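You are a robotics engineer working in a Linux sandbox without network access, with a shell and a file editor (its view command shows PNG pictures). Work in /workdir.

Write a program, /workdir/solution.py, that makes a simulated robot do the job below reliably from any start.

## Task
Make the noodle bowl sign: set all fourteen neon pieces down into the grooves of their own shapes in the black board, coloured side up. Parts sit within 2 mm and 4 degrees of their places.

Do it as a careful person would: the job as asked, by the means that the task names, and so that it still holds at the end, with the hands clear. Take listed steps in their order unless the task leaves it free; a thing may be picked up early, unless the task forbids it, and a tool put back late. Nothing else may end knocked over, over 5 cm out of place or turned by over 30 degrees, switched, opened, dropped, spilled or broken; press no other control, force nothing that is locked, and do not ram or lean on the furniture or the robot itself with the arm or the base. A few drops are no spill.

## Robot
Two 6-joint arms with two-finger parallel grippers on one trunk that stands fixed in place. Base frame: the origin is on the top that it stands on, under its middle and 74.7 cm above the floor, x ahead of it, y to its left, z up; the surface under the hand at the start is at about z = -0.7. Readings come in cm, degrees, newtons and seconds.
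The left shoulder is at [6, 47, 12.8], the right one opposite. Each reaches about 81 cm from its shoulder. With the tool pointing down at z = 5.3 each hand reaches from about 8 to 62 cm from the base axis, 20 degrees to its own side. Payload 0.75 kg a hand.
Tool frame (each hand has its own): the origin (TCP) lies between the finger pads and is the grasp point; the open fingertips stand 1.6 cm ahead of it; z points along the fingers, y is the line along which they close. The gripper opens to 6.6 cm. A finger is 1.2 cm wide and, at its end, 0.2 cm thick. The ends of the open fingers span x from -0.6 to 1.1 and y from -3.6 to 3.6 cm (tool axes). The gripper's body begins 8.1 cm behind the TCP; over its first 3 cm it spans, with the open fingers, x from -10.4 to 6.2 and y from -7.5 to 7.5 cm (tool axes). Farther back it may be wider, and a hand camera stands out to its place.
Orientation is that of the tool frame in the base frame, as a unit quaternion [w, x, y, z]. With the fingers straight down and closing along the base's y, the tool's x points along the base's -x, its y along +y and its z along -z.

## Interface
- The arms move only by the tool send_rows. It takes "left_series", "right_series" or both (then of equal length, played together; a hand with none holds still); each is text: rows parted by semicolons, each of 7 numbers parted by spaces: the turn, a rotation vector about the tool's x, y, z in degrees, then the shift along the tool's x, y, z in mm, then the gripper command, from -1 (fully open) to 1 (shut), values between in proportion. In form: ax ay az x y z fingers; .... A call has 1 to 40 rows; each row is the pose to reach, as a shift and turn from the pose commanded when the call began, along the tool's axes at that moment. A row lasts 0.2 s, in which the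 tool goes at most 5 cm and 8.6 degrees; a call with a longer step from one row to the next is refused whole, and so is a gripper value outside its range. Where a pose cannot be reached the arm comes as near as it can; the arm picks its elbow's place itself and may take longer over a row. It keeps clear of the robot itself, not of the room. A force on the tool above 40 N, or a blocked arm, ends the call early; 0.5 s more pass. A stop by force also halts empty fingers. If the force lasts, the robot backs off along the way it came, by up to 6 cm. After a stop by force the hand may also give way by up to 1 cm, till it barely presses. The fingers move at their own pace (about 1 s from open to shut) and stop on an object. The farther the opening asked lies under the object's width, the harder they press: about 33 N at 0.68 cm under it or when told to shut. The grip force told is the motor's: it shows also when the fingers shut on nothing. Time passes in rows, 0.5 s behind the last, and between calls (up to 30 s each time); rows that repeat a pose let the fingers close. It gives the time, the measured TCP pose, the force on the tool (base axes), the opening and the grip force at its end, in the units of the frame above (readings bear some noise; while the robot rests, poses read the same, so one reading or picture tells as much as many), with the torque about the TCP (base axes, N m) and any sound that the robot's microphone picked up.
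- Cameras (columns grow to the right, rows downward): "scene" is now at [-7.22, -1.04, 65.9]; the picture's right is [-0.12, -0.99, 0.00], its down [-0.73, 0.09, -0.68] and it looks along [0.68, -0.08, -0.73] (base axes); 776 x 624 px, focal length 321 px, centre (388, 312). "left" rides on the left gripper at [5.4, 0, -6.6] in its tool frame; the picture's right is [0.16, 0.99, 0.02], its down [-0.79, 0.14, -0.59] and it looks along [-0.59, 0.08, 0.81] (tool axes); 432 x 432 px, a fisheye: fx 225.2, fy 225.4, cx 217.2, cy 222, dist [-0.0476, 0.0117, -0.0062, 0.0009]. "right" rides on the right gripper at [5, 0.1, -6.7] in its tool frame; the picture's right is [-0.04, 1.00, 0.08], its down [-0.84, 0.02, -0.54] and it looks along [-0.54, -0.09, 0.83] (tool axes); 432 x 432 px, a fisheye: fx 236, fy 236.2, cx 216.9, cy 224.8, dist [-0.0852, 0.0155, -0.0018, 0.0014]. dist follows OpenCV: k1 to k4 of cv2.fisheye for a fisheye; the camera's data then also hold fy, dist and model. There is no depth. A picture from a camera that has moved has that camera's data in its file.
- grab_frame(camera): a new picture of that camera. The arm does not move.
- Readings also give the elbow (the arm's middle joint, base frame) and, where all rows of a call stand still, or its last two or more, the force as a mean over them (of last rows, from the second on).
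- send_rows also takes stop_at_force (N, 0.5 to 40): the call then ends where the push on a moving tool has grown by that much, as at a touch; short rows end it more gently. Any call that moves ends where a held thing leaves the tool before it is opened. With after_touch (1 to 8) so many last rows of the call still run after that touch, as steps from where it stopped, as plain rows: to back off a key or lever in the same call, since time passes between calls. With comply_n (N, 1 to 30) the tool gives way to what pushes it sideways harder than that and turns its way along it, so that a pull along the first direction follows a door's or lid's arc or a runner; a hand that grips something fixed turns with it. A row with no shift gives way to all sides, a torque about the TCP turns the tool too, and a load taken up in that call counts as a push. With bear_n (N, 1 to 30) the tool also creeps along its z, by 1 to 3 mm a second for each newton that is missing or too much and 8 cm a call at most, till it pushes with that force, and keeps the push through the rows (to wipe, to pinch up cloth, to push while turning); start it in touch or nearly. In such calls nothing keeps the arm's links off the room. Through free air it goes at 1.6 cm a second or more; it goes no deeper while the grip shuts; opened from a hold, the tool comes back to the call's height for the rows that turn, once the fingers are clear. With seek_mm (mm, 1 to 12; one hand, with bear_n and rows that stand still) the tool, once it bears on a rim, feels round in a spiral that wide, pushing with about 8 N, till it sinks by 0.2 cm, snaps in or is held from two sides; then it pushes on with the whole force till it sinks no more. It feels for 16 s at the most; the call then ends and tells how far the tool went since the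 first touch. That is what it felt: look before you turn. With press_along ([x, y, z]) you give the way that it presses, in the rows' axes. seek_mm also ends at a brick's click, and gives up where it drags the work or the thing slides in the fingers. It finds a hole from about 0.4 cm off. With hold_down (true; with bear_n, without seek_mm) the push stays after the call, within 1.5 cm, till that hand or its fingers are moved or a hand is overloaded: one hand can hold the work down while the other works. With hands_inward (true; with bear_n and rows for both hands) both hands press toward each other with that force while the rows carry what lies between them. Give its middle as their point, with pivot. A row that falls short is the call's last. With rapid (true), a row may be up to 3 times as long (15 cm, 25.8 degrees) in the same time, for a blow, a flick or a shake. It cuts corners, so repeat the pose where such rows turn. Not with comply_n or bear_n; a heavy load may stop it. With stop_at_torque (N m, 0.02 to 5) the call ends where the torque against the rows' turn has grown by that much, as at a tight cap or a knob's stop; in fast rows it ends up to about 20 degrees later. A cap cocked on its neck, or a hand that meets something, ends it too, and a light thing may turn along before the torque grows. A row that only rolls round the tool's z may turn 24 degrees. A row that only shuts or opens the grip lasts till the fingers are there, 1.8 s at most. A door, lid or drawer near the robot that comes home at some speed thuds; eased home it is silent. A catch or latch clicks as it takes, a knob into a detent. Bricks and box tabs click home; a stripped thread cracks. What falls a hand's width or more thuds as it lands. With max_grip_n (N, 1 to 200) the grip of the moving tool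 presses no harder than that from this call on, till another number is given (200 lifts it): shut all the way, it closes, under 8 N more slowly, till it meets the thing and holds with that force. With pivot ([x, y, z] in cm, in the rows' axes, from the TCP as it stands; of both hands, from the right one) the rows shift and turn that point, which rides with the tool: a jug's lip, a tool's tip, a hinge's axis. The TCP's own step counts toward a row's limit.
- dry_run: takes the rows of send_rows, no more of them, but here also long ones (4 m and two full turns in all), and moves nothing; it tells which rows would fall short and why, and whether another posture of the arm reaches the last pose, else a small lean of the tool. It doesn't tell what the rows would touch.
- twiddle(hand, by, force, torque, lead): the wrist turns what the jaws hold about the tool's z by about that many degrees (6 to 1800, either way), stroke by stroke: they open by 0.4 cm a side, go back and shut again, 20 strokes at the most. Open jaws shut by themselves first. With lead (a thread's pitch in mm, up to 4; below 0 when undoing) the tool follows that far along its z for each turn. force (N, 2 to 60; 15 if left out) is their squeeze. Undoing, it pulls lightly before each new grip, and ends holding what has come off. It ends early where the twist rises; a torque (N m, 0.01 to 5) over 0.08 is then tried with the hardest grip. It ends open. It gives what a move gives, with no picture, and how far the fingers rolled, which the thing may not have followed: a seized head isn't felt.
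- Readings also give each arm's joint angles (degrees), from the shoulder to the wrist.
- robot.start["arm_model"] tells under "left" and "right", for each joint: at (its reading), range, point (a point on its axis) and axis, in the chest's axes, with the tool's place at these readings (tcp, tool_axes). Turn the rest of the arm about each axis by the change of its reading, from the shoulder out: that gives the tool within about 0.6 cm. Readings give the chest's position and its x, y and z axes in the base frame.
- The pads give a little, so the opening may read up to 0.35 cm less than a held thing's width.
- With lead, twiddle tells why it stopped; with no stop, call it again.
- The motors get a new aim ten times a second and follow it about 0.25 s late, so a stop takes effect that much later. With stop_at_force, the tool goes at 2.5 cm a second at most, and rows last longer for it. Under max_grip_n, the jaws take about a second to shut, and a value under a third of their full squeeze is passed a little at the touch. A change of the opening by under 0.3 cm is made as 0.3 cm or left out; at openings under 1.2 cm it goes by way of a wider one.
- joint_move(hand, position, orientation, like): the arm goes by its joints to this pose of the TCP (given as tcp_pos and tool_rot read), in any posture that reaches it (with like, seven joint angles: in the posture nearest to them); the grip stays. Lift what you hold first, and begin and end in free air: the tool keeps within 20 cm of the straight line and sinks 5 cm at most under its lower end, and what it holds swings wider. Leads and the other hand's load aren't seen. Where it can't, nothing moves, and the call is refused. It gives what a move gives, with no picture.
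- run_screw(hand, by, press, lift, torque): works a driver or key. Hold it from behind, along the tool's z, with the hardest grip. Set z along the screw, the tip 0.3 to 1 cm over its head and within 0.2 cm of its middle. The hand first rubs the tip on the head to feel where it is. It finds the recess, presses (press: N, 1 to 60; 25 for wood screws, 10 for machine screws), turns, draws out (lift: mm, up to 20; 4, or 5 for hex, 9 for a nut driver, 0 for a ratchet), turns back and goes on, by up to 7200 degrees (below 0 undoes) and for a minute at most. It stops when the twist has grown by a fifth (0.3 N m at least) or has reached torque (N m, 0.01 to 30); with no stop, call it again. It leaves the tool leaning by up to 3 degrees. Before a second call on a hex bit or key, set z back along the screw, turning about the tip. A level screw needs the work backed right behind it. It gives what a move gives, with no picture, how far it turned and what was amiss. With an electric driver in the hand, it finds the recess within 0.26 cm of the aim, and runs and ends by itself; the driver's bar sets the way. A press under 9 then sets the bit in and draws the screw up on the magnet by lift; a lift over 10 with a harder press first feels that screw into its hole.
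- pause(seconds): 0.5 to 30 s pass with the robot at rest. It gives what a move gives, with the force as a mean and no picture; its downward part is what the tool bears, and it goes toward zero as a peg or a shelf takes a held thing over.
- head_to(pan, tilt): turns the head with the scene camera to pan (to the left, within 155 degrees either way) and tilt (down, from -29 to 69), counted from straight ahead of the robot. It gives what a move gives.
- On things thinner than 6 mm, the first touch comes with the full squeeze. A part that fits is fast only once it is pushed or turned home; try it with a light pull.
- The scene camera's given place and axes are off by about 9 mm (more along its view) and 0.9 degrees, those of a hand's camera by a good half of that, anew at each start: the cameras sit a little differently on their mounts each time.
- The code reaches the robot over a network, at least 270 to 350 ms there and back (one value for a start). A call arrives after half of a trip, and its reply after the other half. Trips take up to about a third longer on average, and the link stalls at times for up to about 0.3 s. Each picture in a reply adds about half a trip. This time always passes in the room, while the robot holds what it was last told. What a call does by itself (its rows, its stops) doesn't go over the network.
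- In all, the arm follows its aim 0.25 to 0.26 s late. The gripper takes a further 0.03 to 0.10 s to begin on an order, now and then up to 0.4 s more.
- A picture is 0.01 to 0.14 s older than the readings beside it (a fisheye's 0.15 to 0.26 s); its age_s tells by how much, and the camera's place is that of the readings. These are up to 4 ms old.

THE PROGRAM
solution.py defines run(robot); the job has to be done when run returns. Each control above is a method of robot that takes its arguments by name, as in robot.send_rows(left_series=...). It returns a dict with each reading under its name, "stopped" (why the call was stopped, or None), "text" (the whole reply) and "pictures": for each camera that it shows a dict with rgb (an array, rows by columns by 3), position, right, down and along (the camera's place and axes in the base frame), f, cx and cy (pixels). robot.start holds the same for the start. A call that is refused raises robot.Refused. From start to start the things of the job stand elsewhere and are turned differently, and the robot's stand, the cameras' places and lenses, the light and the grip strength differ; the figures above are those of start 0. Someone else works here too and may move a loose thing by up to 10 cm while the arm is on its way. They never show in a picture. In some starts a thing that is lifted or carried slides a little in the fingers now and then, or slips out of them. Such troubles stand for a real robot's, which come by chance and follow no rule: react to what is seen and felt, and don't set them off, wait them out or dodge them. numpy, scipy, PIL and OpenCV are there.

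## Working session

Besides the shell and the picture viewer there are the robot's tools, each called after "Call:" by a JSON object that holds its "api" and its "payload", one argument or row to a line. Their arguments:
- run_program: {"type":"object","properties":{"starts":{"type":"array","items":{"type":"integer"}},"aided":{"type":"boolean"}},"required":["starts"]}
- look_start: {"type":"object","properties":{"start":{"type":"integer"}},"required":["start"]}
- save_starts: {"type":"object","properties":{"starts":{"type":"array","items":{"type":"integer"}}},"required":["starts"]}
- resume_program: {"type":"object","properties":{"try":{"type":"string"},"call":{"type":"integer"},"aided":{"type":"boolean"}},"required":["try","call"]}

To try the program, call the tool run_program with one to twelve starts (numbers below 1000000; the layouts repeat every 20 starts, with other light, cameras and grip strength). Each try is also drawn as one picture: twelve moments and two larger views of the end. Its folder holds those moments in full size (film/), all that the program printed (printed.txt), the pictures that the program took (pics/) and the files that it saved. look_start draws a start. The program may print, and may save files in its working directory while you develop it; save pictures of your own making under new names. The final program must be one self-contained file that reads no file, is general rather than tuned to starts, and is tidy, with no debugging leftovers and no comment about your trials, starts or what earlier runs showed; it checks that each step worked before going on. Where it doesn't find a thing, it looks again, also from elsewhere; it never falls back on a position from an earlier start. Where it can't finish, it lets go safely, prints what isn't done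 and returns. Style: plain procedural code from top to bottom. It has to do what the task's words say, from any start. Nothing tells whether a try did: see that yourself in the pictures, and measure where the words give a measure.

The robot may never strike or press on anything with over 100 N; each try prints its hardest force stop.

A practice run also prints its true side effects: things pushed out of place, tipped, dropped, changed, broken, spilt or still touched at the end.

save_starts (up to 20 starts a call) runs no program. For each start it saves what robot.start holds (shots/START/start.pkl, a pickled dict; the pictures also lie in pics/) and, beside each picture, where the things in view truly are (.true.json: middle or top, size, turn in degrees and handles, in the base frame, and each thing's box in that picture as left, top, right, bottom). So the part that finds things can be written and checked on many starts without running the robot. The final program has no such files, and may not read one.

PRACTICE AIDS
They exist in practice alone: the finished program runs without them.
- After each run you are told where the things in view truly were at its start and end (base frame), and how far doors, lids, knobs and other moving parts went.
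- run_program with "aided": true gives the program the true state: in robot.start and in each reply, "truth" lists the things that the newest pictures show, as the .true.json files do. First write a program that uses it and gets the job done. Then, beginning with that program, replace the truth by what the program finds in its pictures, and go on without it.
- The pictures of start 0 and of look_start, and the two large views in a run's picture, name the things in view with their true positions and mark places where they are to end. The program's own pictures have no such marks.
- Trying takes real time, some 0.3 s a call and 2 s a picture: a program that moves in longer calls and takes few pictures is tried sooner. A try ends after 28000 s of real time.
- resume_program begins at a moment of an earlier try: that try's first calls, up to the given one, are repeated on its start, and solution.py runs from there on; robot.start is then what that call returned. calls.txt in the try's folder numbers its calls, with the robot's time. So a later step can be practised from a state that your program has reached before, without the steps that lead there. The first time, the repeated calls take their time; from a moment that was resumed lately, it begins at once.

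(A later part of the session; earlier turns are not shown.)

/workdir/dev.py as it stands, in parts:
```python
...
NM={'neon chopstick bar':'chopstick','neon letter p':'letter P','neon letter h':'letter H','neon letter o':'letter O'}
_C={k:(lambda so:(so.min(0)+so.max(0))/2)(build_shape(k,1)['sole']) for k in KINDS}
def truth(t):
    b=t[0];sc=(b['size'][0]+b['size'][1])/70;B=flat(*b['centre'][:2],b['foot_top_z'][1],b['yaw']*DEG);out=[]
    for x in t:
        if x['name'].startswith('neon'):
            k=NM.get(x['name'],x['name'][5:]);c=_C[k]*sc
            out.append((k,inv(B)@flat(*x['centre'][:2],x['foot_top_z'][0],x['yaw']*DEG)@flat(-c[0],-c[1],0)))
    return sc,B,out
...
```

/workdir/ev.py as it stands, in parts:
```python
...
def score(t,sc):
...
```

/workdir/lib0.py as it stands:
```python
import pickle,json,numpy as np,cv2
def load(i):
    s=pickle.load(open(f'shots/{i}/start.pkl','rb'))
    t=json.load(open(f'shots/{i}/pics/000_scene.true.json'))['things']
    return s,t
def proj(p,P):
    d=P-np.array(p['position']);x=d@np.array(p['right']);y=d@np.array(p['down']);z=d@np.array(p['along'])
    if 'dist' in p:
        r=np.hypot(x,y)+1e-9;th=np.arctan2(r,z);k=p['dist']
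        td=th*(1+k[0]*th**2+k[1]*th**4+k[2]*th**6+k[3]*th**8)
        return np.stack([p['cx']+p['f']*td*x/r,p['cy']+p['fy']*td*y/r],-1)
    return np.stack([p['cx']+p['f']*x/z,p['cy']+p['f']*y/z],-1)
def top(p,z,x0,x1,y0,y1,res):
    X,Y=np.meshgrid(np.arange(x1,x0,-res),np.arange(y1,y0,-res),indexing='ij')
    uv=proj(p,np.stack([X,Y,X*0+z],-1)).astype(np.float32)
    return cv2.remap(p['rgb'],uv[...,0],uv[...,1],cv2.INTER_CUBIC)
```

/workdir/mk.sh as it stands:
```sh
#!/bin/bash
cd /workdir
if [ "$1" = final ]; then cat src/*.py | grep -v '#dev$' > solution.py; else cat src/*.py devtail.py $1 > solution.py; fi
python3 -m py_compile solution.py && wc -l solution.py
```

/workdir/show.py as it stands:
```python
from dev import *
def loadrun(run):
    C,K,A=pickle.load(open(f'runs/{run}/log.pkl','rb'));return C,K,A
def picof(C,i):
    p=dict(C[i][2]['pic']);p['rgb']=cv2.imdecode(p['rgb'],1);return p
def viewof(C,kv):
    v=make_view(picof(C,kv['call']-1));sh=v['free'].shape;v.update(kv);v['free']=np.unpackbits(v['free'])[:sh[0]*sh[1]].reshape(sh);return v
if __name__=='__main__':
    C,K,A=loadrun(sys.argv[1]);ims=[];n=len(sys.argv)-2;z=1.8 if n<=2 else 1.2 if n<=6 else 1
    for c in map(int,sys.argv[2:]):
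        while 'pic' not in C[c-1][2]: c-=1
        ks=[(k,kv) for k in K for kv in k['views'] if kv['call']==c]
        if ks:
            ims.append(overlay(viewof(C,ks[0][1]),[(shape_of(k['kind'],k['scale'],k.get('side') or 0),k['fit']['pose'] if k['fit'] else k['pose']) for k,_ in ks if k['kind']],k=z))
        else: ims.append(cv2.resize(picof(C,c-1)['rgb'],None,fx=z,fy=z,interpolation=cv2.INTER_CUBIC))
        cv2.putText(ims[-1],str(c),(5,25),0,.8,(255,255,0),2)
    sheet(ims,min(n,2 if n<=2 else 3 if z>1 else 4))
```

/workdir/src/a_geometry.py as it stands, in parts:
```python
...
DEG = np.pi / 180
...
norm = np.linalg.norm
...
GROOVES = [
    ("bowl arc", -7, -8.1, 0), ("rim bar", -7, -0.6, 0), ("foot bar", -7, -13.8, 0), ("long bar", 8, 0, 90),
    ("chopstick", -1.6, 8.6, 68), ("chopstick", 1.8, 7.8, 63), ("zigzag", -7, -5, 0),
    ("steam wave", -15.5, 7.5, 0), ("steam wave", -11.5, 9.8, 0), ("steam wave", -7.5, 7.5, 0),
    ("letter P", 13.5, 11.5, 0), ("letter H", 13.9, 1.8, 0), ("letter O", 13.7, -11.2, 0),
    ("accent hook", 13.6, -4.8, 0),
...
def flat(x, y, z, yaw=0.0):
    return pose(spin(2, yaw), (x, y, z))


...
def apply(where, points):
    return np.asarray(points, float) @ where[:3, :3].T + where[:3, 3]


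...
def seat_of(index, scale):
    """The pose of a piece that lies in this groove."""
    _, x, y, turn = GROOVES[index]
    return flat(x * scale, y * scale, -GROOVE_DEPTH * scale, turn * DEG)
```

Call:
{"api": "resume_program", "payload": {
  "try": "022_start113",
  "call": 555,
  "aided": true
}}

```text
start 113: the program ran to its end; ended at 1280 s after 49 calls; force stops 0; side effects: none; picture: runs/024_start113/film.png
truly, at the start (base frame, cm): grooved sign board middle [45.9, -5.5, -0.1], turned -89.0 degrees; neon bowl arc middle [46.9, 25.9, 0.6], turned 104.0 degrees; neon rim bar middle [40.9, -45.7, 0.6], turned 174.0 degrees; neon foot bar middle [27.9, 33.4, 0.6], turned 140.0 degrees; neon zigzag middle [39.4, 25.1, 0.6], turned 87.0 degrees; neon steam wave middle [35.3, 33.8, 0.6], turned 34.0 degrees; neon steam wave middle [34.5, 27.8, 0.6], turned 53.0 degrees; neon steam wave middle [33.5, 22.6, 0.6], turned -75.0 degrees; neon chopstick bar middle [46.7, -41.8, 0.6], turned -170.0 degrees; neon chopstick bar middle [30.8, -42.2, 0.6], turned -4.0 degrees; neon long bar middle [38.8, -50.1, 0.6], turned -174.0 degrees; neon letter p middle [50.9, -34.5, 0.6], turned 71.0 degrees; neon letter h middle [39.1, -35.9, 0.6], turned -110.0 degrees; neon letter o middle [29.3, -36.4, 0.6], turned -29.0 degrees; neon accent hook middle [26.5, 23.1, 0.6], turned -170.0 degrees; grey parts tray middle [40.0, 26.6, 0.0], turned -92.0 degrees
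truly, at the end (base frame, cm): grooved sign board middle [45.9, -5.5, -0.1], turned -89.0 degrees; neon bowl arc middle [38.9, 0.9, 0.8], turned -89.0 degrees; neon rim bar middle [45.1, 0.9, 0.8], turned 91.0 degrees; neon foot bar middle [32.9, 0.8, 0.8], turned 91.0 degrees; neon zigzag middle [41.1, 0.9, 0.8], turned -89.0 degrees; neon steam wave middle [52.8, 1.6, 0.8], turned -89.0 degrees; neon steam wave middle [52.6, 9.0, 0.8], turned 91.0 degrees; neon steam wave middle [54.8, 5.4, 0.8], turned -89.0 degrees; neon chopstick bar middle [53.9, -3.8, 0.8], turned -21.0 degrees; neon chopstick bar middle [53.2, -7.1, 0.8], turned 154.0 degrees; neon long bar middle [46.0, -13.1, 0.8], turned -179.0 degrees; neon letter p middle [56.3, -18.5, 0.8], turned -89.0 degrees; neon letter h middle [47.8, -18.5, 0.8], turned 91.0 degrees; neon letter o middle [35.9, -19.2, 0.8], turned -89.0 degrees; neon accent hook middle [41.5, -18.2, 0.8], turned -89.0 degrees; blue jumper plug middle [26.7, -61.8, 0.4], turned -115.0 degrees
[]
calls 49 real 112
```

```bash
cd /workdir && python3 ev.py 024; grep -v "  off\|track" runs/024_start113/notes.txt | cut -c1-170 | tail -32
```

```text
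# 024_start113 moves 1 wiggles 0 unconf 0 checks 5 calls 49 n 14 xy 1.7 z 0.0..0.0 yaw 0.1 tilt 0 []
    chopstick left FALLEN None 4.6 tilt -31 -13 lean 0 :: 33 GRIP FAILED
0 scale 0.934402676823722
0 left [-8.2  7.2  0.3  0.2  0.1  0.5  0.5  0.1 -0.1 -1.5 -1.2 -0.0 -2.6 -0.5 -0.9  0.3 -0.1  0.0 -0.0]
0 right [-0.2  7.1  2.9 -0.3  0.3 -0.0 -0.1 -0.2  0.1  1.6  0.2  1.8 -0.7 -2.9  4.4  0.2  0.1  0.1 -0.1]
0 check letter H
4 aimed
4 check chopstick
8 aimed
8 check chopstick
12 aimed
17 aimed
17 ===== chopstick left FALLEN None 4.6 tilt -31 -13 lean 0 [-1.0  7.9 -0.1]
19 close True 113 1.0 0.96 1.0 [-0.8  0.3  1.8 -0.1  0.1  0.1]
30 shut 1.0 [-2.1 -2.4 -1.6  0.7 -1.0  0.1]
33 GRIP FAILED
37 aimed
37 check letter H
42 aimed
42 check bowl arc
47 aimed
```

```bash
cd /workdir && python3 - <<'E'
from ev import *
C,K,A=loadrun('024_start113');s,t=load(113);sc,B,P=truth(t);print(sc,K[0]['scale'])
for q in (sc,sc*1.003,sc*.997): print(q,score(C[-1][2]['truth'],q))
print([x for x in t if 'board' in x['name']][0])
E
```

```text
0.9342857142857144 0.934402676823722
0.9342857142857144 n 14 xy 1.7 z 0.0..0.0 yaw 0.1 tilt 0 []
0.9370885714285714 n 14 xy 1.9 z 0.0..0.0 yaw 0.1 tilt 0 []
0.9314828571428573 n 14 xy 1.6 z 0.1..0.1 yaw 0.1 tilt 0 []
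{'name': 'grooved sign board', 'centre': [45.9, -5.5, -0.1], 'size': [35.5, 29.9, 1.1], 'yaw': -89.0, 'tilt': 0, 'foot_top_z': [-0.7, 0.4], 'box': [295, 235, 474, 360]}
```

```bash
cd /workdir && cat > t_sc.py <<'E'
from ev import *
from dev import _C
def detail(t,sc):
    b=[x for x in t if 'board' in x['name']][0]
    for dy in (-.3,0,.3):
        B=flat(*b['centre'][:2],b['centre'][2]+.6*sc,(b['yaw']+dy)*DEG);E=[]
        for x in t:
            if x['name'].startswith('neon'):
                k=NM.get(x['name'],x['name'][5:]);o=[]
                for i,g in enumerate(GROOVES):
                    if g[0]==k:
                        S=B@seat_of(i,sc);d=B[:3,:3].T@(np.array(x['centre'])-apply(S,_C[k]*sc+[0,0,.96*sc]))
                        o.append((norm(d[:2]),k[:8],(d[:2]*10).round(1).tolist()))
                E.append(min(o)[1:])
        print(dy,E)
C,K,A=loadrun(sys.argv[1]);detail(C[-1][2]['truth'],K[0]['scale'])
E
python3 t_sc.py 024_start113; python3 ev.py 022 | grep '^#' | cut -c1-170
```

```text
-0.3 [('bowl arc', [0.6, -0.8]), ('rim bar', [1.3, -1.6]), ('foot bar', [0.8, -0.3]), ('zigzag', [0.8, -0.5]), ('steam wa', [-0.1, -0.2]), ('steam wa', [0.7, -1.3]), ('steam wa', [-0.4, -1.2]), ('chopstic', [-1.1, -0.2]), ('chopstic', [0.1, -0.1]), ('long bar', [1.3, 0.1]), ('letter P', [-0.7, 1.5]), ('letter H', [0.3, 0.6]), ('letter O', [0.5, 1.1]), ('accent h', [1.0, 0.4])]
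0 [('bowl arc', [0.2, -0.4]), ('rim bar', [1.3, -1.3]), ('foot bar', [0.1, 0.1]), ('zigzag', [0.6, -0.2]), ('steam wa', [0.3, 0.1]), ('steam wa', [1.0, -0.6]), ('steam wa', [0.0, -0.7]), ('chopstic', [-0.7, -0.1]), ('chopstic', [0.5, -0.2]), ('long bar', [1.3, -0.3]), ('letter P', [-0.2, 0.8]), ('letter H', [0.4, -0.1]), ('letter O', [-0.1, 0.4]), ('accent h', [0.8, -0.3])]
0.3 [('bowl arc', [-0.2, -0.1]), ('rim bar', [1.2, -0.9]), ('foot bar', [-0.5, 0.4]), ('zigzag', [0.3, 0.2]), ('steam wa', [0.7, 0.5]), ('steam wa', [1.4, 0.2]), ('steam wa', [0.5, -0.1]), ('chopstic', [-0.2, 0.0]), ('chopstic', [0.8, -0.3]), ('long bar', [1.3, -0.7]), ('letter P', [0.3, 0.1]), ('letter H', [0.5, -0.8]), ('letter O', [-0.6, -0.3]), ('accent h', [0.5, -0.9])]
# 022_start102 moves 19 wiggles 16 unconf 1 checks 6 calls 589 n 14 xy 1.5 z -0.4..-0.4 yaw 0.1 tilt 0 []
# 022_start104 moves 16 wiggles 21 unconf 3 checks 5 calls 531 n 14 xy 1.6 z -1.0..-1.0 yaw 0.7 tilt 0 []
# 022_start105 moves 17 wiggles 19 unconf 0 checks 4 calls 569 n 14 xy 1.2 z -0.0..-0.0 yaw 1.3 tilt 0 []
# 022_start108 moves 15 wiggles 21 unconf 1 checks 4 calls 495 n 14 xy 1.4 z 0.1..0.1 yaw 0.5 tilt 0 []
# 022_start110 moves 16 wiggles 18 unconf 1 checks 6 calls 539 n 14 xy 1.2 z -0.2..-0.2 yaw 0.9 tilt 0 []
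# 022_start111 moves 15 wiggles 14 unconf 0 checks 4 calls 494 n 14 xy 1.5 z -0.6..-0.6 yaw 1.4 tilt 0 []
# 022_start112 moves 21 wiggles 19 unconf 6 checks 4 calls 674 n 14 xy 1.3 z 0.5..0.5 yaw 0.6 tilt 0 []
# 022_start113 moves 17 wiggles 18 unconf 0 checks 4 calls 556 n 14 xy 1.8 z 0.0..0.0 yaw 0.1 tilt 55 [(np.float64(1.8270318399944474), np.float64(0.02973430249226916), n
# 022_start114 moves 14 wiggles 17 unconf 1 checks 3 calls 463 n 14 xy 1.7 z -0.5..-0.5 yaw 0.8 tilt 0 []
# 022_start115 moves 14 wiggles 19 unconf 0 checks 4 calls 474 n 14 xy 1.6 z -0.5..-0.5 yaw 0.6 tilt 0 []
# 022_start116 moves 16 wiggles 17 unconf 1 checks 4 calls 551 n 14 xy 1.3 z -0.2..-0.2 yaw 0.6 tilt 0 []
# 022_start119 moves 16 wiggles 25 unconf 1 checks 4 calls 595 n 14 xy 1.2 z 0.7..0.7 yaw 0.6 tilt 0 []
```

```bash
cd /workdir && cat > t_sc2.py <<'E'
from ev import *
from dev import _C
import collections
D=collections.defaultdict(list)
for d in sorted(glob.glob('runs/022*')+glob.glob('runs/021*')):
    C,K,A=loadrun(d[5:]);t=C[-1][2].get('truth');sc=K[0]['scale']
    if not t: continue
    b=[x for x in t if 'board' in x['name']][0];sc=(b['size'][0]+b['size'][1])/70
    B=flat(*b['centre'][:2],b['centre'][2]+.6*sc,b['yaw']*DEG);E=[]
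    for x in t:
        if x['name'].startswith('neon'):
            k=NM.get(x['name'],x['name'][5:]);o=[]
            for i,g in enumerate(GROOVES):
                if g[0]==k:
                    S=B@seat_of(i,sc);p=apply(S,_C[k]*sc+[0,0,.96*sc]);o.append((norm((x['centre']-p)[:2]),i,p,np.array(x['centre'])-p,S))
            if min(o)[0]<.4: E.append(min(o))
    P=np.array([e[2][:2] for e in E]);Q=np.array([e[3][:2] for e in E]);P-=P.mean(0);Q-=Q.mean(0)
    R=P[:,::-1]*[-1,1];Q-=R*(R*Q).sum()/(R*R).sum()
    for e,q in zip(E,Q): D[GROOVES[e[1]][0]].append(e[4][:2,:2].T@q*10)
for k,v in D.items(): print(k,len(v),'mean',np.mean(v,0).round(1),'sd',np.std(v,0).round(1),'max',abs(np.array(v)).max(0).round(1))
E
python3 t_sc2.py
```

```text
bowl arc 18 mean [ 0.1 -0.1] sd [0.4 0.5] max [0.9 1.4]
rim bar 18 mean [ 0.2 -0.1] sd [0.6 0.5] max [1.3 0.9]
foot bar 18 mean [-0.3  0.2] sd [0.6 0.5] max [1.1 1.2]
zigzag 18 mean [-0.1  0.1] sd [0.5 0.4] max [1.1 0.9]
steam wave 53 mean [-0.1  0. ] sd [0.5 0.5] max [1.3 1. ]
chopstick 36 mean [-0.1 -0. ] sd [0.6 0.4] max [1.4 1.3]
long bar 18 mean [-0.2 -0. ] sd [0.4 0.5] max [0.9 1. ]
letter P 18 mean [0.  0.1] sd [0.4 0.4] max [0.8 0.9]
letter H 18 mean [0.2 0.2] sd [0.6 0.3] max [0.9 0.7]
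letter O 18 mean [-0.   0.3] sd [0.5 0.4] max [1.  1.2]
accent hook 18 mean [ 0.1 -0.2] sd [0.4 0.4] max [0.9 1. ]
```

```bash
cd /workdir && ./mk.sh && cp -r src src_v5
```

```text
1682 solution.py
```

Call:
{"api": "run_program", "payload": {
  "starts": [120,121,123,126,127,129,137,138,133,132,139,124],
  "aided": true
}}

```text
start 120: the program ran to its end; ended at 1011 s after 469 calls; force stops 0; side effects: none; picture: runs/025_start120/film.png
truly, at the start (base frame, cm): grooved sign board middle [35.8, -7.4, -0.1], turned -91.0 degrees; neon bowl arc middle [45.8, 28.2, 0.7], turned 107.0 degrees; neon rim bar middle [38.1, -45.7, 0.7], turned -3.0 degrees; neon foot bar middle [22.6, 32.4, 0.7], turned 72.0 degrees; neon zigzag middle [38.9, 23.5, 0.7], turned -82.0 degrees; neon steam wave middle [30.7, 32.9, 0.7], turned -75.0 degrees; neon steam wave middle [31.7, 28.3, 0.7], turned -111.0 degrees; neon steam wave middle [30.4, 21.4, 0.7], turned 59.0 degrees; neon chopstick bar middle [44.2, -42.0, 0.7], turned 177.0 degrees; neon chopstick bar middle [27.0, -40.1, 0.7], turned 161.0 degrees; neon long bar middle [34.3, -50.8, 0.7], turned 173.0 degrees; neon letter p middle [36.5, -34.6, 0.7], turned 109.0 degrees; neon letter h middle [49.4, -35.4, 0.7], turned -29.0 degrees; neon letter o middle [26.3, -33.3, 0.7], turned -11.0 degrees; neon accent hook middle [25.9, 20.3, 0.7], turned -141.0 degrees; grey parts tray middle [37.0, 26.5, 0.0], turned -88.0 degrees
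truly, at the end (base frame, cm): grooved sign board middle [35.8, -7.4, -0.1], turned -91.0 degrees; neon bowl arc middle [28.5, 0.0, 0.9], turned -91.0 degrees; neon rim bar middle [35.3, -0.2, 0.9], turned -91.0 degrees; neon foot bar middle [21.7, 0.2, 0.9], turned -91.0 degrees; neon zigzag middle [30.9, 0.0, 0.9], turned -91.0 degrees; neon steam wave middle [43.7, 0.2, 0.9], turned -92.0 degrees; neon steam wave middle [43.8, 8.5, 0.9], turned -91.0 degrees; neon steam wave middle [46.1, 4.3, 0.9], turned 89.0 degrees; neon chopstick bar middle [44.7, -5.9, 0.9], turned -23.0 degrees; neon chopstick bar middle [43.8, -9.5, 0.9], turned 152.0 degrees; neon long bar middle [35.6, -15.7, 0.9], turned 179.0 degrees; neon letter p middle [46.6, -22.2, 0.9], turned -92.0 degrees; neon letter h middle [37.3, -21.8, 0.9], turned -91.0 degrees; neon letter o middle [24.1, -22.1, 0.9], turned -91.0 degrees; neon accent hook middle [30.4, -21.2, 0.9], turned -91.0 degrees; green jumper lead middle [34.9, 59.5, 0.0]
All fourteen pieces are seated.
calls 469 real 1133

start 121: the program ran to its end; ended at 1053 s after 496 calls; force stops 0; side effects: none; picture: runs/025_start121/film.png
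truly, at the start (base frame, cm): grooved sign board middle [39.8, -5.5, 0.5], turned -90.0 degrees; neon bowl arc middle [48.9, 27.8, 1.2], turned -92.0 degrees; neon rim bar middle [40.2, -45.1, 1.2], turned 177.0 degrees; neon foot bar middle [24.1, 33.9, 1.2], turned -72.0 degrees; neon zigzag middle [40.3, 26.1, 1.2], turned 91.0 degrees; neon steam wave middle [30.4, 34.0, 1.2], turned 126.0 degrees; neon steam wave middle [29.8, 28.3, 1.2], turned -31.0 degrees; neon steam wave middle [33.4, 22.1, 1.2], turned 91.0 degrees; neon chopstick bar middle [42.7, -39.5, 1.2], turned 178.0 degrees; neon chopstick bar middle [29.9, -40.3, 1.2], turned -15.0 degrees; neon long bar middle [36.7, -50.0, 1.2], turned 179.0 degrees; neon letter p middle [49.5, -33.0, 1.2], turned 52.0 degrees; neon letter h middle [38.0, -33.8, 1.2], turned -100.0 degrees; neon letter o middle [28.0, -34.0, 1.2], turned 85.0 degrees; neon accent hook middle [25.0, 22.0, 1.2], turned -159.0 degrees; grey parts tray middle [37.2, 27.9, 0.6], turned -88.0 degrees
truly, at the end (base frame, cm): grooved sign board middle [39.8, -5.5, 0.5], turned -90.0 degrees; neon bowl arc middle [32.2, 1.7, 1.5], turned -90.0 degrees; neon rim bar middle [39.1, 1.6, 1.5], turned 90.0 degrees; neon foot bar middle [25.6, 1.7, 1.5], turned 90.0 degrees; neon zigzag middle [34.7, 1.6, 1.5], turned -90.0 degrees; neon steam wave middle [47.4, 10.4, 1.5], turned 90.0 degrees; neon steam wave middle [49.8, 6.3, 1.5], turned 90.0 degrees; neon steam wave middle [47.5, 2.2, 1.5], turned 90.0 degrees; neon chopstick bar middle [48.6, -3.9, 1.5], turned -22.0 degrees; neon chopstick bar middle [47.8, -7.4, 1.5], turned 153.0 degrees; neon long bar middle [39.8, -13.8, 1.5], turned 180.0 degrees; neon letter p middle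 [50.9, -20.1, 1.5], turned -90.0 degrees; neon letter h middle [41.6, -19.8, 1.5], turned 90.0 degrees; neon letter o middle [28.5, -20.4, 1.5], turned -90.0 degrees; neon accent hook middle [34.8, -19.4, 1.5], turned -91.0 degrees; blue jumper plug middle [27.0, -58.6, 0.9], turned -147.0 degrees
All fourteen pieces are seated.
calls 496 real 1206

start 123: the program ran to its end; ended at 1096 s after 520 calls; force stops 0; side effects: none; picture: runs/025_start123/film.png
truly, at the start (base frame, cm): grooved sign board middle [44.0, -0.3, 0.4], turned -97.0 degrees; neon bowl arc middle [54.3, 33.1, 1.2], turned 89.0 degrees; neon rim bar middle [36.6, -37.8, 1.2], turned 171.0 degrees; neon foot bar middle [27.4, 40.7, 1.2], turned 95.0 degrees; neon zigzag middle [43.0, 30.1, 1.2], turned 83.0 degrees; neon steam wave middle [39.4, 42.1, 1.2], turned 7.0 degrees; neon steam wave middle [35.9, 35.8, 1.2], turned 75.0 degrees; neon steam wave middle [36.5, 27.1, 1.2], turned -147.0 degrees; neon chopstick bar middle [45.2, -33.3, 1.2], turned -5.0 degrees; neon chopstick bar middle [28.2, -34.0, 1.2], turned 171.0 degrees; neon long bar middle [37.6, -42.2, 1.2], turned 168.0 degrees; neon letter p middle [50.9, -26.6, 1.2], turned 69.0 degrees; neon letter h middle [39.5, -27.2, 1.2], turned 75.0 degrees; neon letter o middle [27.1, -25.7, 1.2], turned -3.0 degrees; neon accent hook middle [27.5, 30.7, 1.2], turned 168.0 degrees; brown parts tray middle [37.2, -33.3, 0.5], turned -97.0 degrees
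truly, at the end (base frame, cm): grooved sign board middle [44.0, -0.3, 0.4], turned -97.0 degrees; neon bowl arc middle [37.6, 7.6, 1.4], turned -97.0 degrees; neon rim bar middle [44.3, 6.6, 1.4], turned 83.0 degrees; neon foot bar middle [31.3, 8.4, 1.4], turned 82.0 degrees; neon zigzag middle [39.9, 7.3, 1.4], turned -98.0 degrees; neon steam wave middle [53.5, 14.0, 1.4], turned -98.0 degrees; neon steam wave middle [55.1, 9.8, 1.4], turned -98.0 degrees; neon steam wave middle [52.3, 6.1, 1.4], turned 82.0 degrees; neon chopstick bar middle [52.7, 0.1, 1.4], turned -30.0 degrees; neon chopstick bar middle [51.5, -3.1, 1.4], turned 146.0 degrees; neon long bar middle [42.9, -8.3, 1.4], turned 172.0 degrees; neon letter p middle [52.8, -15.7, 1.4], turned -98.0 degrees; neon letter h middle [43.9, -14.3, 1.4], turned 82.0 degrees; neon letter o middle [31.2, -13.2, 1.4], turned -98.0 degrees; neon accent hook middle [37.4, -12.9, 1.4], turned -98.0 degrees; red jumper plug middle [29.6, 59.2, 0.8], turned -134.0 degrees
All fourteen pieces are seated.
calls 520 real 1238

start 126: the program ran to its end; ended at 992 s after 461 calls; force stops 0; side effects: none; picture: runs/025_start126/film.png
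truly, at the start (base frame, cm): grooved sign board middle [37.4, 2.7, 0.2], turned 179.0 degrees; neon bowl arc middle [46.7, 36.3, 0.9], turned 85.0 degrees; neon rim bar middle [39.9, -33.9, 0.9], turned -176.0 degrees; neon foot bar middle [21.7, 39.4, 0.9], turned 93.0 degrees; neon zigzag middle [36.0, 34.0, 0.9], turned -85.0 degrees; neon steam wave middle [29.2, 42.0, 0.9], turned -100.0 degrees; neon steam wave middle [28.3, 37.4, 0.9], turned 52.0 degrees; neon steam wave middle [31.9, 30.1, 0.9], turned 48.0 degrees; neon chopstick bar middle [45.3, -30.3, 0.9], turned 179.0 degrees; neon chopstick bar middle [29.1, -31.2, 0.9], turned -178.0 degrees; neon long bar middle [39.4, -38.7, 0.9], turned -179.0 degrees; neon letter p middle [37.4, -24.4, 0.9], turned 15.0 degrees; neon letter h middle [48.9, -24.1, 0.9], turned -79.0 degrees; neon letter o middle [27.3, -23.7, 0.9], turned 114.0 degrees; neon accent hook middle [22.8, 31.9, 0.9], turned -89.0 degrees; grey parts tray middle [35.4, 36.0, 0.2], turned -89.0 degrees
truly, at the end (base frame, cm): grooved sign board middle [37.4, 2.7, 0.2], turned 179.0 degrees; neon bowl arc middle [44.9, 10.3, 1.2], turned 179.0 degrees; neon rim bar middle [44.7, 3.1, 1.2], turned -1.0 degrees; neon foot bar middle [45.0, 17.1, 1.2], turned -2.0 degrees; neon zigzag middle [44.8, 7.9, 1.2], turned 179.0 degrees; neon steam wave middle [45.1, -5.4, 1.2], turned -2.0 degrees; neon steam wave middle [53.6, -5.6, 1.2], turned 178.0 degrees; neon steam wave middle [49.3, -7.9, 1.2], turned 178.0 degrees; neon chopstick bar middle [35.4, -5.5, 1.2], turned -118.0 degrees; neon chopstick bar middle [38.8, -6.4, 1.2], turned -113.0 degrees; neon long bar middle [28.9, 2.8, 1.2], turned -91.0 degrees; neon letter p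 middle [22.2, -8.4, 1.2], turned 179.0 degrees; neon letter h middle [22.7, 1.2, 1.2], turned 179.0 degrees; neon letter o middle [22.4, 14.6, 1.2], turned 178.0 degrees; neon accent hook middle [23.3, 8.2, 1.2], turned 179.0 degrees; red jumper lead middle [35.2, 60.1, 0.2]
All fourteen pieces are seated.
calls 461 real 1133

start 127: the program ran to its end; ended at 1237 s after 573 calls; force stops 0; side effects: none; picture: runs/025_start127/film.png
truly, at the start (base frame, cm): grooved sign board middle [37.7, -2.8, 0.4], turned 5.0 degrees; neon bowl arc middle [44.1, 31.5, 1.2], turned 83.0 degrees; neon rim bar middle [33.1, -43.6, 1.2], turned 2.0 degrees; neon foot bar middle [21.5, 35.7, 1.2], turned -104.0 degrees; neon zigzag middle [35.2, 28.4, 1.2], turned 92.0 degrees; neon steam wave middle [30.1, 37.5, 1.2], turned -78.0 degrees; neon steam wave middle [29.5, 30.8, 1.2], turned -155.0 degrees; neon steam wave middle [29.5, 24.8, 1.2], turned 77.0 degrees; neon chopstick bar middle [43.1, -39.7, 1.2], turned -176.0 degrees; neon chopstick bar middle [27.2, -40.6, 1.2], turned -4.0 degrees; neon long bar middle [37.8, -47.2, 1.2], turned 177.0 degrees; neon letter p middle [46.6, -34.2, 1.2], turned 96.0 degrees; neon letter h middle [36.1, -34.1, 1.2], turned 97.0 degrees; neon letter o middle [24.3, -34.6, 1.2], turned 164.0 degrees; neon accent hook middle [22.2, 25.6, 1.2], turned -31.0 degrees; grey parts tray middle [34.4, 30.5, 0.5], turned -87.0 degrees
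truly, at the end (base frame, cm): grooved sign board middle [37.7, -2.8, 0.4], turned 5.0 degrees; neon bowl arc middle [31.1, -11.0, 1.4], turned 5.0 degrees; neon rim bar middle [30.4, -4.1, 1.4], turned -175.0 degrees; neon foot bar middle [31.6, -17.7, 1.4], turned -176.0 degrees; neon zigzag middle [30.9, -8.5, 1.4], turned 5.0 degrees; neon steam wave middle [21.0, 3.7, 1.4], turned -175.0 degrees; neon steam wave middle [29.2, 4.4, 1.4], turned -175.0 degrees; neon steam wave middle [24.9, 6.4, 1.4], turned 5.0 degrees; neon chopstick bar middle [35.3, 5.9, 1.4], turned -107.0 degrees; neon chopstick bar middle [38.9, 5.5, 1.4], turned -112.0 degrees; neon long bar middle [45.9, -2.1, 1.4], turned 95.0 degrees; neon letter p middle [51.3, 9.7, 1.4], turned 4.0 degrees; neon letter h middle [51.8, 0.3, 1.4], turned 5.0 degrees; neon letter o middle [53.7, -12.9, 1.4], turned 5.0 degrees; neon accent hook middle [52.0, -6.7, 1.4], turned 5.0 degrees; blue jumper plug middle [26.0, -59.7, 0.9], turned -43.0 degrees
All fourteen pieces are seated.
calls 573 real 1375

start 129: the program ran to its end; ended at 1012 s after 479 calls; force stops 0; side effects: none; picture: runs/025_start129/film.png
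truly, at the start (base frame, cm): grooved sign board middle [38.9, 7.0, 0.1], turned -162.0 degrees; neon bowl arc middle [47.4, 39.9, 0.8], turned 90.0 degrees; neon rim bar middle [43.5, -30.7, 0.8], turned -172.0 degrees; neon foot bar middle [23.9, 41.5, 0.8], turned 83.0 degrees; neon zigzag middle [40.9, 37.0, 0.8], turned 87.0 degrees; neon steam wave middle [30.9, 45.8, 0.8], turned 108.0 degrees; neon steam wave middle [30.4, 38.4, 0.8], turned -88.0 degrees; neon steam wave middle [33.2, 33.8, 0.8], turned 103.0 degrees; neon chopstick bar middle [49.4, -26.2, 0.8], turned -175.0 degrees; neon chopstick bar middle [32.9, -29.8, 0.8], turned -158.0 degrees; neon long bar middle [42.1, -34.9, 0.8], turned -172.0 degrees; neon letter p middle [40.5, -20.0, 0.8], turned 129.0 degrees; neon letter h middle [49.9, -18.9, 0.8], turned -72.0 degrees; neon letter o middle [31.3, -20.8, 0.8], turned 112.0 degrees; neon accent hook middle [25.1, 30.0, 0.8], turned -107.0 degrees; grey parts tray middle [37.8, 39.0, 0.2], turned -76.0 degrees
truly, at the end (base frame, cm): grooved sign board middle [38.8, 7.0, 0.1], turned -162.0 degrees; neon bowl arc middle [43.2, 16.1, 1.0], turned -162.0 degrees; neon rim bar middle [45.2, 9.7, 1.0], turned -162.0 degrees; neon foot bar middle [41.2, 22.3, 1.0], turned 18.0 degrees; neon zigzag middle [43.9, 13.9, 1.0], turned -162.0 degrees; neon steam wave middle [48.3, 2.3, 1.0], turned -162.0 degrees; neon steam wave middle [55.9, 4.7, 1.0], turned -162.0 degrees; neon steam wave middle [52.8, 1.3, 1.0], turned 17.0 degrees; neon chopstick bar middle [39.5, -0.9, 1.0], turned 81.0 degrees; neon chopstick bar middle [43.0, -0.6, 1.0], turned 86.0 degrees; neon long bar middle [31.2, 4.5, 1.0], turned 108.0 degrees; neon letter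 p middle [28.7, -7.6, 1.0], turned -162.0 degrees; neon letter h middle [26.1, 1.1, 1.0], turned -162.0 degrees; neon letter o middle [21.7, 13.0, 1.0], turned -162.0 degrees; neon accent hook middle [24.5, 7.6, 1.0], turned -163.0 degrees; white jumper lead middle [33.0, 60.5, 0.1]
All fourteen pieces are seated.
calls 479 real 1199

start 137: the program ran to its end; ended at 1138 s after 522 calls; force stops 0; side effects: none; picture: runs/025_start137/film.png
truly, at the start (base frame, cm): grooved sign board middle [38.2, -5.9, 0.4], turned -86.0 degrees; neon bowl arc middle [45.0, 31.6, 1.2], turned -97.0 degrees; neon rim bar middle [43.0, -42.7, 1.2], turned -176.0 degrees; neon foot bar middle [21.3, 34.7, 1.2], turned 69.0 degrees; neon zigzag middle [35.8, 29.8, 1.2], turned -94.0 degrees; neon steam wave middle [28.2, 37.8, 1.2], turned -25.0 degrees; neon steam wave middle [26.9, 29.9, 1.2], turned 90.0 degrees; neon steam wave middle [30.1, 23.6, 1.2], turned 90.0 degrees; neon chopstick bar middle [48.0, -39.6, 1.2], turned -179.0 degrees; neon chopstick bar middle [31.5, -40.3, 1.2], turned -177.0 degrees; neon long bar middle [39.6, -47.9, 1.2], turned -176.0 degrees; neon letter p middle [48.5, -32.6, 1.2], turned -11.0 degrees; neon letter h middle [39.0, -33.0, 1.2], turned -76.0 degrees; neon letter o middle [28.3, -34.1, 1.2], turned 64.0 degrees; neon accent hook middle [22.2, 25.7, 1.2], turned -76.0 degrees; grey parts tray middle [35.1, 30.3, 0.5], turned -87.0 degrees
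truly, at the end (base frame, cm): grooved sign board middle [38.2, -5.9, 0.4], turned -86.0 degrees; neon bowl arc middle [30.0, 1.0, 1.4], turned -87.0 degrees; neon rim bar middle [37.1, 1.4, 1.4], turned 93.0 degrees; neon foot bar middle [23.2, 0.6, 1.4], turned 93.0 degrees; neon zigzag middle [32.5, 1.2, 1.4], turned -87.0 degrees; neon steam wave middle [45.2, 10.9, 1.4], turned -87.0 degrees; neon steam wave middle [47.8, 6.9, 1.4], turned -87.0 degrees; neon steam wave middle [45.6, 2.5, 1.4], turned 94.0 degrees; neon chopstick bar middle [47.1, -3.6, 1.4], turned -19.0 degrees; neon chopstick bar middle [46.6, -7.3, 1.4], turned -23.0 degrees; neon long bar middle [38.7, -14.3, 1.4], turned -177.0 degrees; neon letter p middle [50.5, -20.0, 1.4], turned -87.0 degrees; neon letter h middle [41.0, -20.4, 1.4], turned -87.0 degrees; neon letter o middle [27.6, -21.9, 1.4], turned -86.0 degrees; neon accent hook middle [33.9, -20.4, 1.4], turned -88.0 degrees; red jumper plug middle [26.1, 54.0, 0.8], turned -60.0 degrees
All fourteen pieces are seated.
calls 522 real 1287

start 138: the program ran to its end; ended at 1556 s after 752 calls; force stops 0; side effects: none; picture: runs/025_start138/film.png
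truly, at the start (base frame, cm): grooved sign board middle [39.8, 0.6, 0.6], turned -98.0 degrees; neon bowl arc middle [54.6, 34.4, 1.4], turned 82.0 degrees; neon rim bar middle [36.1, -37.2, 1.4], turned 175.0 degrees; neon foot bar middle [32.3, 41.2, 1.4], turned 52.0 degrees; neon zigzag middle [47.2, 37.1, 1.4], turned 81.0 degrees; neon steam wave middle [39.6, 43.2, 1.4], turned -139.0 degrees; neon steam wave middle [39.3, 36.3, 1.4], turned 35.0 degrees; neon steam wave middle [39.9, 29.9, 1.4], turned 100.0 degrees; neon chopstick bar middle [43.7, -34.6, 1.4], turned 179.0 degrees; neon chopstick bar middle [26.5, -32.1, 1.4], turned 170.0 degrees; neon long bar middle [33.0, -41.7, 1.4], turned 177.0 degrees; neon letter p middle [45.3, -27.5, 1.4], turned 178.0 degrees; neon letter h middle [36.4, -26.8, 1.4], turned 153.0 degrees; neon letter o middle [25.3, -27.0, 1.4], turned -79.0 degrees; neon accent hook middle [31.4, 30.9, 1.4], turned -72.0 degrees; grey parts tray middle [45.0, 35.9, 0.7], turned -98.0 degrees
truly, at the end (base frame, cm): grooved sign board middle [39.9, 1.9, 0.6], turned -98.0 degrees; neon bowl arc middle [33.2, 10.6, 1.6], turned -98.0 degrees; neon rim bar middle [40.3, 9.5, 1.6], turned 82.0 degrees; neon foot bar middle [26.3, 11.4, 1.6], turned -98.0 degrees; neon zigzag middle [35.6, 10.2, 1.6], turned -99.0 degrees; neon steam wave middle [49.1, 8.8, 1.6], turned 82.0 degrees; neon steam wave middle [50.3, 17.4, 1.6], turned -97.0 degrees; neon steam wave middle [52.1, 12.8, 1.6], turned -98.0 degrees; neon chopstick bar middle [49.3, 2.3, 1.6], turned 150.0 degrees; neon chopstick bar middle [48.0, -1.1, 1.6], turned 145.0 degrees; neon long bar middle [38.7, -6.7, 1.6], turned 172.0 degrees; neon letter p middle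 [49.3, -14.9, 1.6], turned -98.0 degrees; neon letter h middle [39.7, -13.3, 1.6], turned 82.0 degrees; neon letter o middle [26.0, -12.0, 1.6], turned -98.0 degrees; neon accent hook middle [32.6, -11.7, 1.6], turned -97.0 degrees; white jumper plug middle [33.1, 57.0, 1.0], turned -88.0 degrees
All fourteen pieces are seated.
calls 752 real 1879

start 133: the program ran to its end; ended at 1123 s after 508 calls; force stops 0; side effects: none; picture: runs/025_start133/film.png
truly, at the start (base frame, cm): grooved sign board middle [45.9, -5.5, -0.1], turned -89.0 degrees; neon bowl arc middle [46.9, 25.9, 0.6], turned 104.0 degrees; neon rim bar middle [40.9, -45.7, 0.6], turned 174.0 degrees; neon foot bar middle [27.9, 33.4, 0.6], turned 140.0 degrees; neon zigzag middle [39.4, 25.1, 0.6], turned 87.0 degrees; neon steam wave middle [35.3, 33.8, 0.6], turned 34.0 degrees; neon steam wave middle [34.5, 27.8, 0.6], turned 53.0 degrees; neon steam wave middle [33.5, 22.6, 0.6], turned -75.0 degrees; neon chopstick bar middle [46.7, -41.8, 0.6], turned -170.0 degrees; neon chopstick bar middle [30.8, -42.2, 0.6], turned -4.0 degrees; neon long bar middle [38.8, -50.1, 0.6], turned -174.0 degrees; neon letter p middle [50.9, -34.5, 0.6], turned 71.0 degrees; neon letter h middle [39.1, -35.9, 0.6], turned -110.0 degrees; neon letter o middle [29.3, -36.4, 0.6], turned -29.0 degrees; neon accent hook middle [26.5, 23.1, 0.6], turned -170.0 degrees; grey parts tray middle [40.0, 26.6, 0.0], turned -92.0 degrees
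truly, at the end (base frame, cm): grooved sign board middle [45.8, -5.5, -0.1], turned -89.0 degrees; neon bowl arc middle [38.8, 1.0, 0.8], turned -89.0 degrees; neon rim bar middle [45.1, 1.0, 0.8], turned 91.0 degrees; neon foot bar middle [32.8, 0.8, 0.8], turned 91.0 degrees; neon zigzag middle [41.0, 0.9, 0.8], turned -89.0 degrees; neon steam wave middle [54.8, 5.4, 0.8], turned -89.0 degrees; neon steam wave middle [52.6, 1.7, 0.8], turned -88.0 degrees; neon steam wave middle [52.5, 9.2, 0.8], turned 91.0 degrees; neon chopstick bar middle [53.8, -3.8, 0.8], turned -21.0 degrees; neon chopstick bar middle [53.1, -7.0, 0.8], turned 154.0 degrees; neon long bar middle [45.9, -13.0, 0.8], turned -179.0 degrees; neon letter p middle [56.2, -18.4, 0.8], turned -89.0 degrees; neon letter h middle [47.8, -18.4, 0.8], turned 91.0 degrees; neon letter o middle [35.9, -19.2, 0.8], turned -89.0 degrees; neon accent hook middle [41.5, -18.1, 0.8], turned -90.0 degrees; green jumper plug middle [32.5, 60.3, 0.4], turned -159.0 degrees
All fourteen pieces are seated.
calls 508 real 1317

start 132: the program ran to its end; ended at 1070 s after 494 calls; force stops 0; side effects: none; picture: runs/025_start132/film.png
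truly, at the start (base frame, cm): grooved sign board middle [44.2, -10.4, 0.2], turned -81.0 degrees; neon bowl arc middle [48.6, 23.3, 1.0], turned 104.0 degrees; neon rim bar middle [45.5, -46.9, 1.0], turned -171.0 degrees; neon foot bar middle [25.3, 26.1, 1.0], turned -56.0 degrees; neon zigzag middle [42.2, 19.4, 1.0], turned 94.0 degrees; neon steam wave middle [34.5, 29.4, 1.0], turned 121.0 degrees; neon steam wave middle [32.0, 23.9, 1.0], turned -47.0 degrees; neon steam wave middle [36.2, 17.8, 1.0], turned 113.0 degrees; neon chopstick bar middle [53.1, -41.6, 1.0], turned -172.0 degrees; neon chopstick bar middle [36.5, -44.7, 1.0], turned 28.0 degrees; neon long bar middle [45.8, -52.3, 1.0], turned -168.0 degrees; neon letter p middle [53.9, -34.3, 1.0], turned 148.0 degrees; neon letter h middle [42.9, -37.1, 1.0], turned 84.0 degrees; neon letter o middle [32.6, -40.1, 1.0], turned 92.0 degrees; neon accent hook middle [27.4, 17.7, 1.0], turned -116.0 degrees; grey parts tray middle [39.6, 22.9, 0.3], turned -81.0 degrees
truly, at the end (base frame, cm): grooved sign board middle [44.2, -10.4, 0.2], turned -81.0 degrees; neon bowl arc middle [35.9, -4.6, 1.2], turned -81.0 degrees; neon rim bar middle [42.6, -3.6, 1.2], turned 99.0 degrees; neon foot bar middle [29.7, -5.6, 1.2], turned -81.0 degrees; neon zigzag middle [38.2, -4.3, 1.2], turned -81.0 degrees; neon steam wave middle [50.3, -1.9, 1.2], turned -81.0 degrees; neon steam wave middle [52.0, 2.3, 1.2], turned -80.0 degrees; neon steam wave middle [49.2, 5.9, 1.2], turned -82.0 degrees; neon chopstick bar middle [52.0, -10.9, 1.2], turned -19.0 degrees; neon chopstick bar middle [52.3, -7.6, 1.2], turned 166.0 degrees; neon long bar middle [45.3, -18.3, 1.2], turned -171.0 degrees; neon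 letter p middle [56.8, -22.6, 1.2], turned -81.0 degrees; neon letter h middle [48.0, -23.7, 1.2], turned -82.0 degrees; neon letter o middle [35.6, -26.2, 1.2], turned -82.0 degrees; neon accent hook middle [41.3, -24.2, 1.2], turned -82.0 degrees; blue jumper plug middle [33.2, -65.7, 0.7], turned -69.0 degrees
All fourteen pieces are seated.
calls 494 real 1225

start 139: the program ran to its end; ended at 1072 s after 481 calls; force stops 0; side effects: none; picture: runs/025_start139/film.png
truly, at the start (base frame, cm): grooved sign board middle [45.6, 5.7, -0.4], turned -169.0 degrees; neon bowl arc middle [46.7, 38.2, 0.4], turned -97.0 degrees; neon rim bar middle [42.0, -32.6, 0.4], turned -178.0 degrees; neon foot bar middle [23.2, 42.0, 0.4], turned 72.0 degrees; neon zigzag middle [38.6, 35.6, 0.4], turned 97.0 degrees; neon steam wave middle [34.1, 45.5, 0.4], turned 93.0 degrees; neon steam wave middle [29.6, 38.6, 0.4], turned -171.0 degrees; neon steam wave middle [32.8, 30.8, 0.4], turned -34.0 degrees; neon chopstick bar middle [48.2, -27.8, 0.4], turned -5.0 degrees; neon chopstick bar middle [31.9, -29.5, 0.4], turned -168.0 degrees; neon long bar middle [39.9, -38.0, 0.4], turned -174.0 degrees; neon letter p middle [51.7, -20.1, 0.4], turned 171.0 degrees; neon letter h middle [40.0, -21.7, 0.4], turned 175.0 degrees; neon letter o middle [27.6, -22.9, 0.4], turned 7.0 degrees; neon accent hook middle [24.2, 29.8, 0.4], turned 86.0 degrees; grey parts tray middle [38.1, 38.2, -0.2], turned -85.0 degrees
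truly, at the end (base frame, cm): grooved sign board middle [45.6, 5.6, -0.4], turned -169.0 degrees; neon bowl arc middle [50.9, 13.8, 0.6], turned -169.0 degrees; neon rim bar middle [52.1, 7.4, 0.6], turned -170.0 degrees; neon foot bar middle [49.7, 20.1, 0.6], turned -170.0 degrees; neon zigzag middle [51.3, 11.7, 0.6], turned -169.0 degrees; neon steam wave middle [61.7, 1.2, 0.6], turned -169.0 degrees; neon steam wave middle [58.3, -1.6, 0.6], turned 11.0 degrees; neon steam wave middle [54.1, -0.2, 0.6], turned -170.0 degrees; neon chopstick bar middle [48.7, -2.3, 0.6], turned 79.0 degrees; neon chopstick bar middle [45.3, -2.2, 0.6], turned 74.0 degrees; neon long bar middle [38.0, 4.2, 0.6], turned 101.0 degrees; neon letter p middle [34.0, -7.2, 0.6], turned -170.0 degrees; neon letter h middle [32.7, 1.4, 0.6], turned 11.0 degrees; neon letter o middle [29.8, 13.6, 0.6], turned -170.0 degrees; neon accent hook middle [31.9, 8.0, 0.6], turned -170.0 degrees; yellow jumper plug middle [31.9, -56.7, 0.1], turned -112.0 degrees
All fourteen pieces are seated.
calls 481 real 1275

start 124: the program ran to its end; ended at 1152 s after 529 calls; force stops 0; side effects: none; picture: runs/025_start124/film.png
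truly, at the start (base frame, cm): grooved sign board middle [35.2, -5.0, 0.4], turned -86.0 degrees; neon bowl arc middle [43.4, 29.2, 1.1], turned 87.0 degrees; neon rim bar middle [37.5, -44.2, 1.1], turned 0.0 degrees; neon foot bar middle [19.6, 33.3, 1.1], turned 106.0 degrees; neon zigzag middle [36.9, 28.8, 1.1], turned -92.0 degrees; neon steam wave middle [27.9, 37.2, 1.1], turned 141.0 degrees; neon steam wave middle [29.2, 31.8, 1.1], turned 101.0 degrees; neon steam wave middle [29.4, 25.4, 1.1], turned -84.0 degrees; neon chopstick bar middle [42.6, -37.7, 1.1], turned -178.0 degrees; neon chopstick bar middle [27.5, -39.6, 1.1], turned -180.0 degrees; neon long bar middle [34.4, -48.5, 1.1], turned 4.0 degrees; neon letter p middle [37.3, -30.8, 1.1], turned 104.0 degrees; neon letter h middle [46.8, -31.1, 1.1], turned -90.0 degrees; neon letter o middle [25.2, -34.1, 1.1], turned -39.0 degrees; neon accent hook middle [21.4, 24.2, 1.1], turned -136.0 degrees; grey parts tray middle [34.7, 29.7, 0.4], turned -87.0 degrees
truly, at the end (base frame, cm): grooved sign board middle [35.2, -5.0, 0.4], turned -86.0 degrees; neon bowl arc middle [27.0, 1.7, 1.3], turned -86.0 degrees; neon rim bar middle [33.9, 2.2, 1.3], turned -86.0 degrees; neon foot bar middle [20.2, 1.2, 1.3], turned 94.0 degrees; neon zigzag middle [29.4, 1.9, 1.3], turned -86.0 degrees; neon steam wave middle [41.7, 11.7, 1.3], turned 94.0 degrees; neon steam wave middle [44.4, 7.7, 1.3], turned 94.0 degrees; neon steam wave middle [42.3, 3.3, 1.3], turned -86.0 degrees; neon chopstick bar middle [43.9, -2.7, 1.3], turned -18.0 degrees; neon chopstick bar middle [43.4, -6.3, 1.3], turned 157.0 degrees; neon long bar middle [35.8, -13.4, 1.3], turned 4.0 degrees; neon letter p middle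 [47.5, -18.9, 1.3], turned -86.0 degrees; neon letter h middle [38.1, -19.4, 1.3], turned 94.0 degrees; neon letter o middle [24.9, -21.0, 1.3], turned -86.0 degrees; neon accent hook middle [31.1, -19.4, 1.3], turned -86.0 degrees; red jumper plug middle [22.9, 58.0, 0.8], turned -122.0 degrees
All fourteen pieces are seated.
calls 529 real 1333
```

```bash
cd /workdir && python3 ev.py 025 | cut -c1-170
```

```text
# 025_start120 moves 14 wiggles 14 unconf 0 checks 2 calls 469 n 14 xy 1.3 z 0.1..0.1 yaw 0.7 tilt 0 []
# 025_start121 moves 16 wiggles 14 unconf 2 checks 3 calls 496 n 14 xy 1.2 z 0.1..0.1 yaw 1.1 tilt 0 []
    chopstick right  4 1.7 tilt 24 0 lean 0 :: 288 GRIP FAILED
# 025_start123 moves 16 wiggles 16 unconf 1 checks 4 calls 520 n 14 xy 1.1 z 0.4..0.4 yaw 0.5 tilt 0 []
# 025_start124 moves 16 wiggles 22 unconf 1 checks 4 calls 529 n 14 xy 1.5 z -1.0..-1.0 yaw 0.4 tilt 0 []
    long bar right  3 0.5 tilt 0 0 lean 0 :: 232 NOT SEATED
# 025_start126 moves 14 wiggles 14 unconf 0 checks 4 calls 461 n 14 xy 1.3 z -0.1..-0.1 yaw 0.8 tilt 0 []
# 025_start127 moves 18 wiggles 16 unconf 1 checks 4 calls 573 n 14 xy 1.6 z 0.0..0.0 yaw 0.8 tilt 0 []
# 025_start129 moves 15 wiggles 14 unconf 2 checks 5 calls 479 n 14 xy 1.3 z -0.6..-0.6 yaw 1.0 tilt 0 []
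    rim bar right  1 4.6 tilt 35 0 lean 0 :: 417 GRIP FAILED
    rim bar right  1 4.6 tilt 35 0 lean 0 :: 425 LOST rim bar
    rim bar right  1 4.6 tilt 35 0 lean 0 :: 425 SEARCH 1
# 025_start132 moves 15 wiggles 15 unconf 4 checks 4 calls 494 n 14 xy 1.5 z 0.5..0.5 yaw 1.3 tilt 0 []
# 025_start133 moves 15 wiggles 19 unconf 0 checks 3 calls 508 n 14 xy 1.2 z 0.0..0.0 yaw 1.3 tilt 0 []
# 025_start137 moves 16 wiggles 17 unconf 0 checks 3 calls 522 n 14 xy 1.3 z -0.1..-0.1 yaw 1.6 tilt 0 []
    long bar right  3 0.5 tilt 0 0 lean 0 :: 177 NOT SEATED
# 025_start138 moves 24 wiggles 20 unconf 2 checks 4 calls 752 n 14 xy 1.4 z -0.4..-0.4 yaw 1.0 tilt 0 []
    long bar right  3 0.5 tilt 0 0 lean 0 :: 420 NOT SEATED
    long bar right  3 0.5 tilt 0 0 lean 2 :: 451 NOT SEATED
    long bar right FALLEN None 1.9 tilt 0 13 lean 0 :: 480 NOT RIGHTED
    long bar right FALLEN None 4.4 tilt -11 -22 lean 0 :: 510 NOT RIGHTED
    long bar right FALLEN None 1.5 tilt 11 22 lean 0 :: 618 NOT RIGHTED
    long bar right FALLEN None 1.1 tilt 0 22 lean 0 :: 646 RIGHTED
    long bar right  3 0.9 tilt 0 0 lean 0 :: 671 NOT SEATED
# 025_start139 moves 16 wiggles 16 unconf 2 checks 4 calls 481 n 14 xy 1.5 z 0.7..0.7 yaw 0.6 tilt 0 []
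    accent hook left  13 0.3 tilt 0 0 lean 0 :: 66 GRIP FAILED
```

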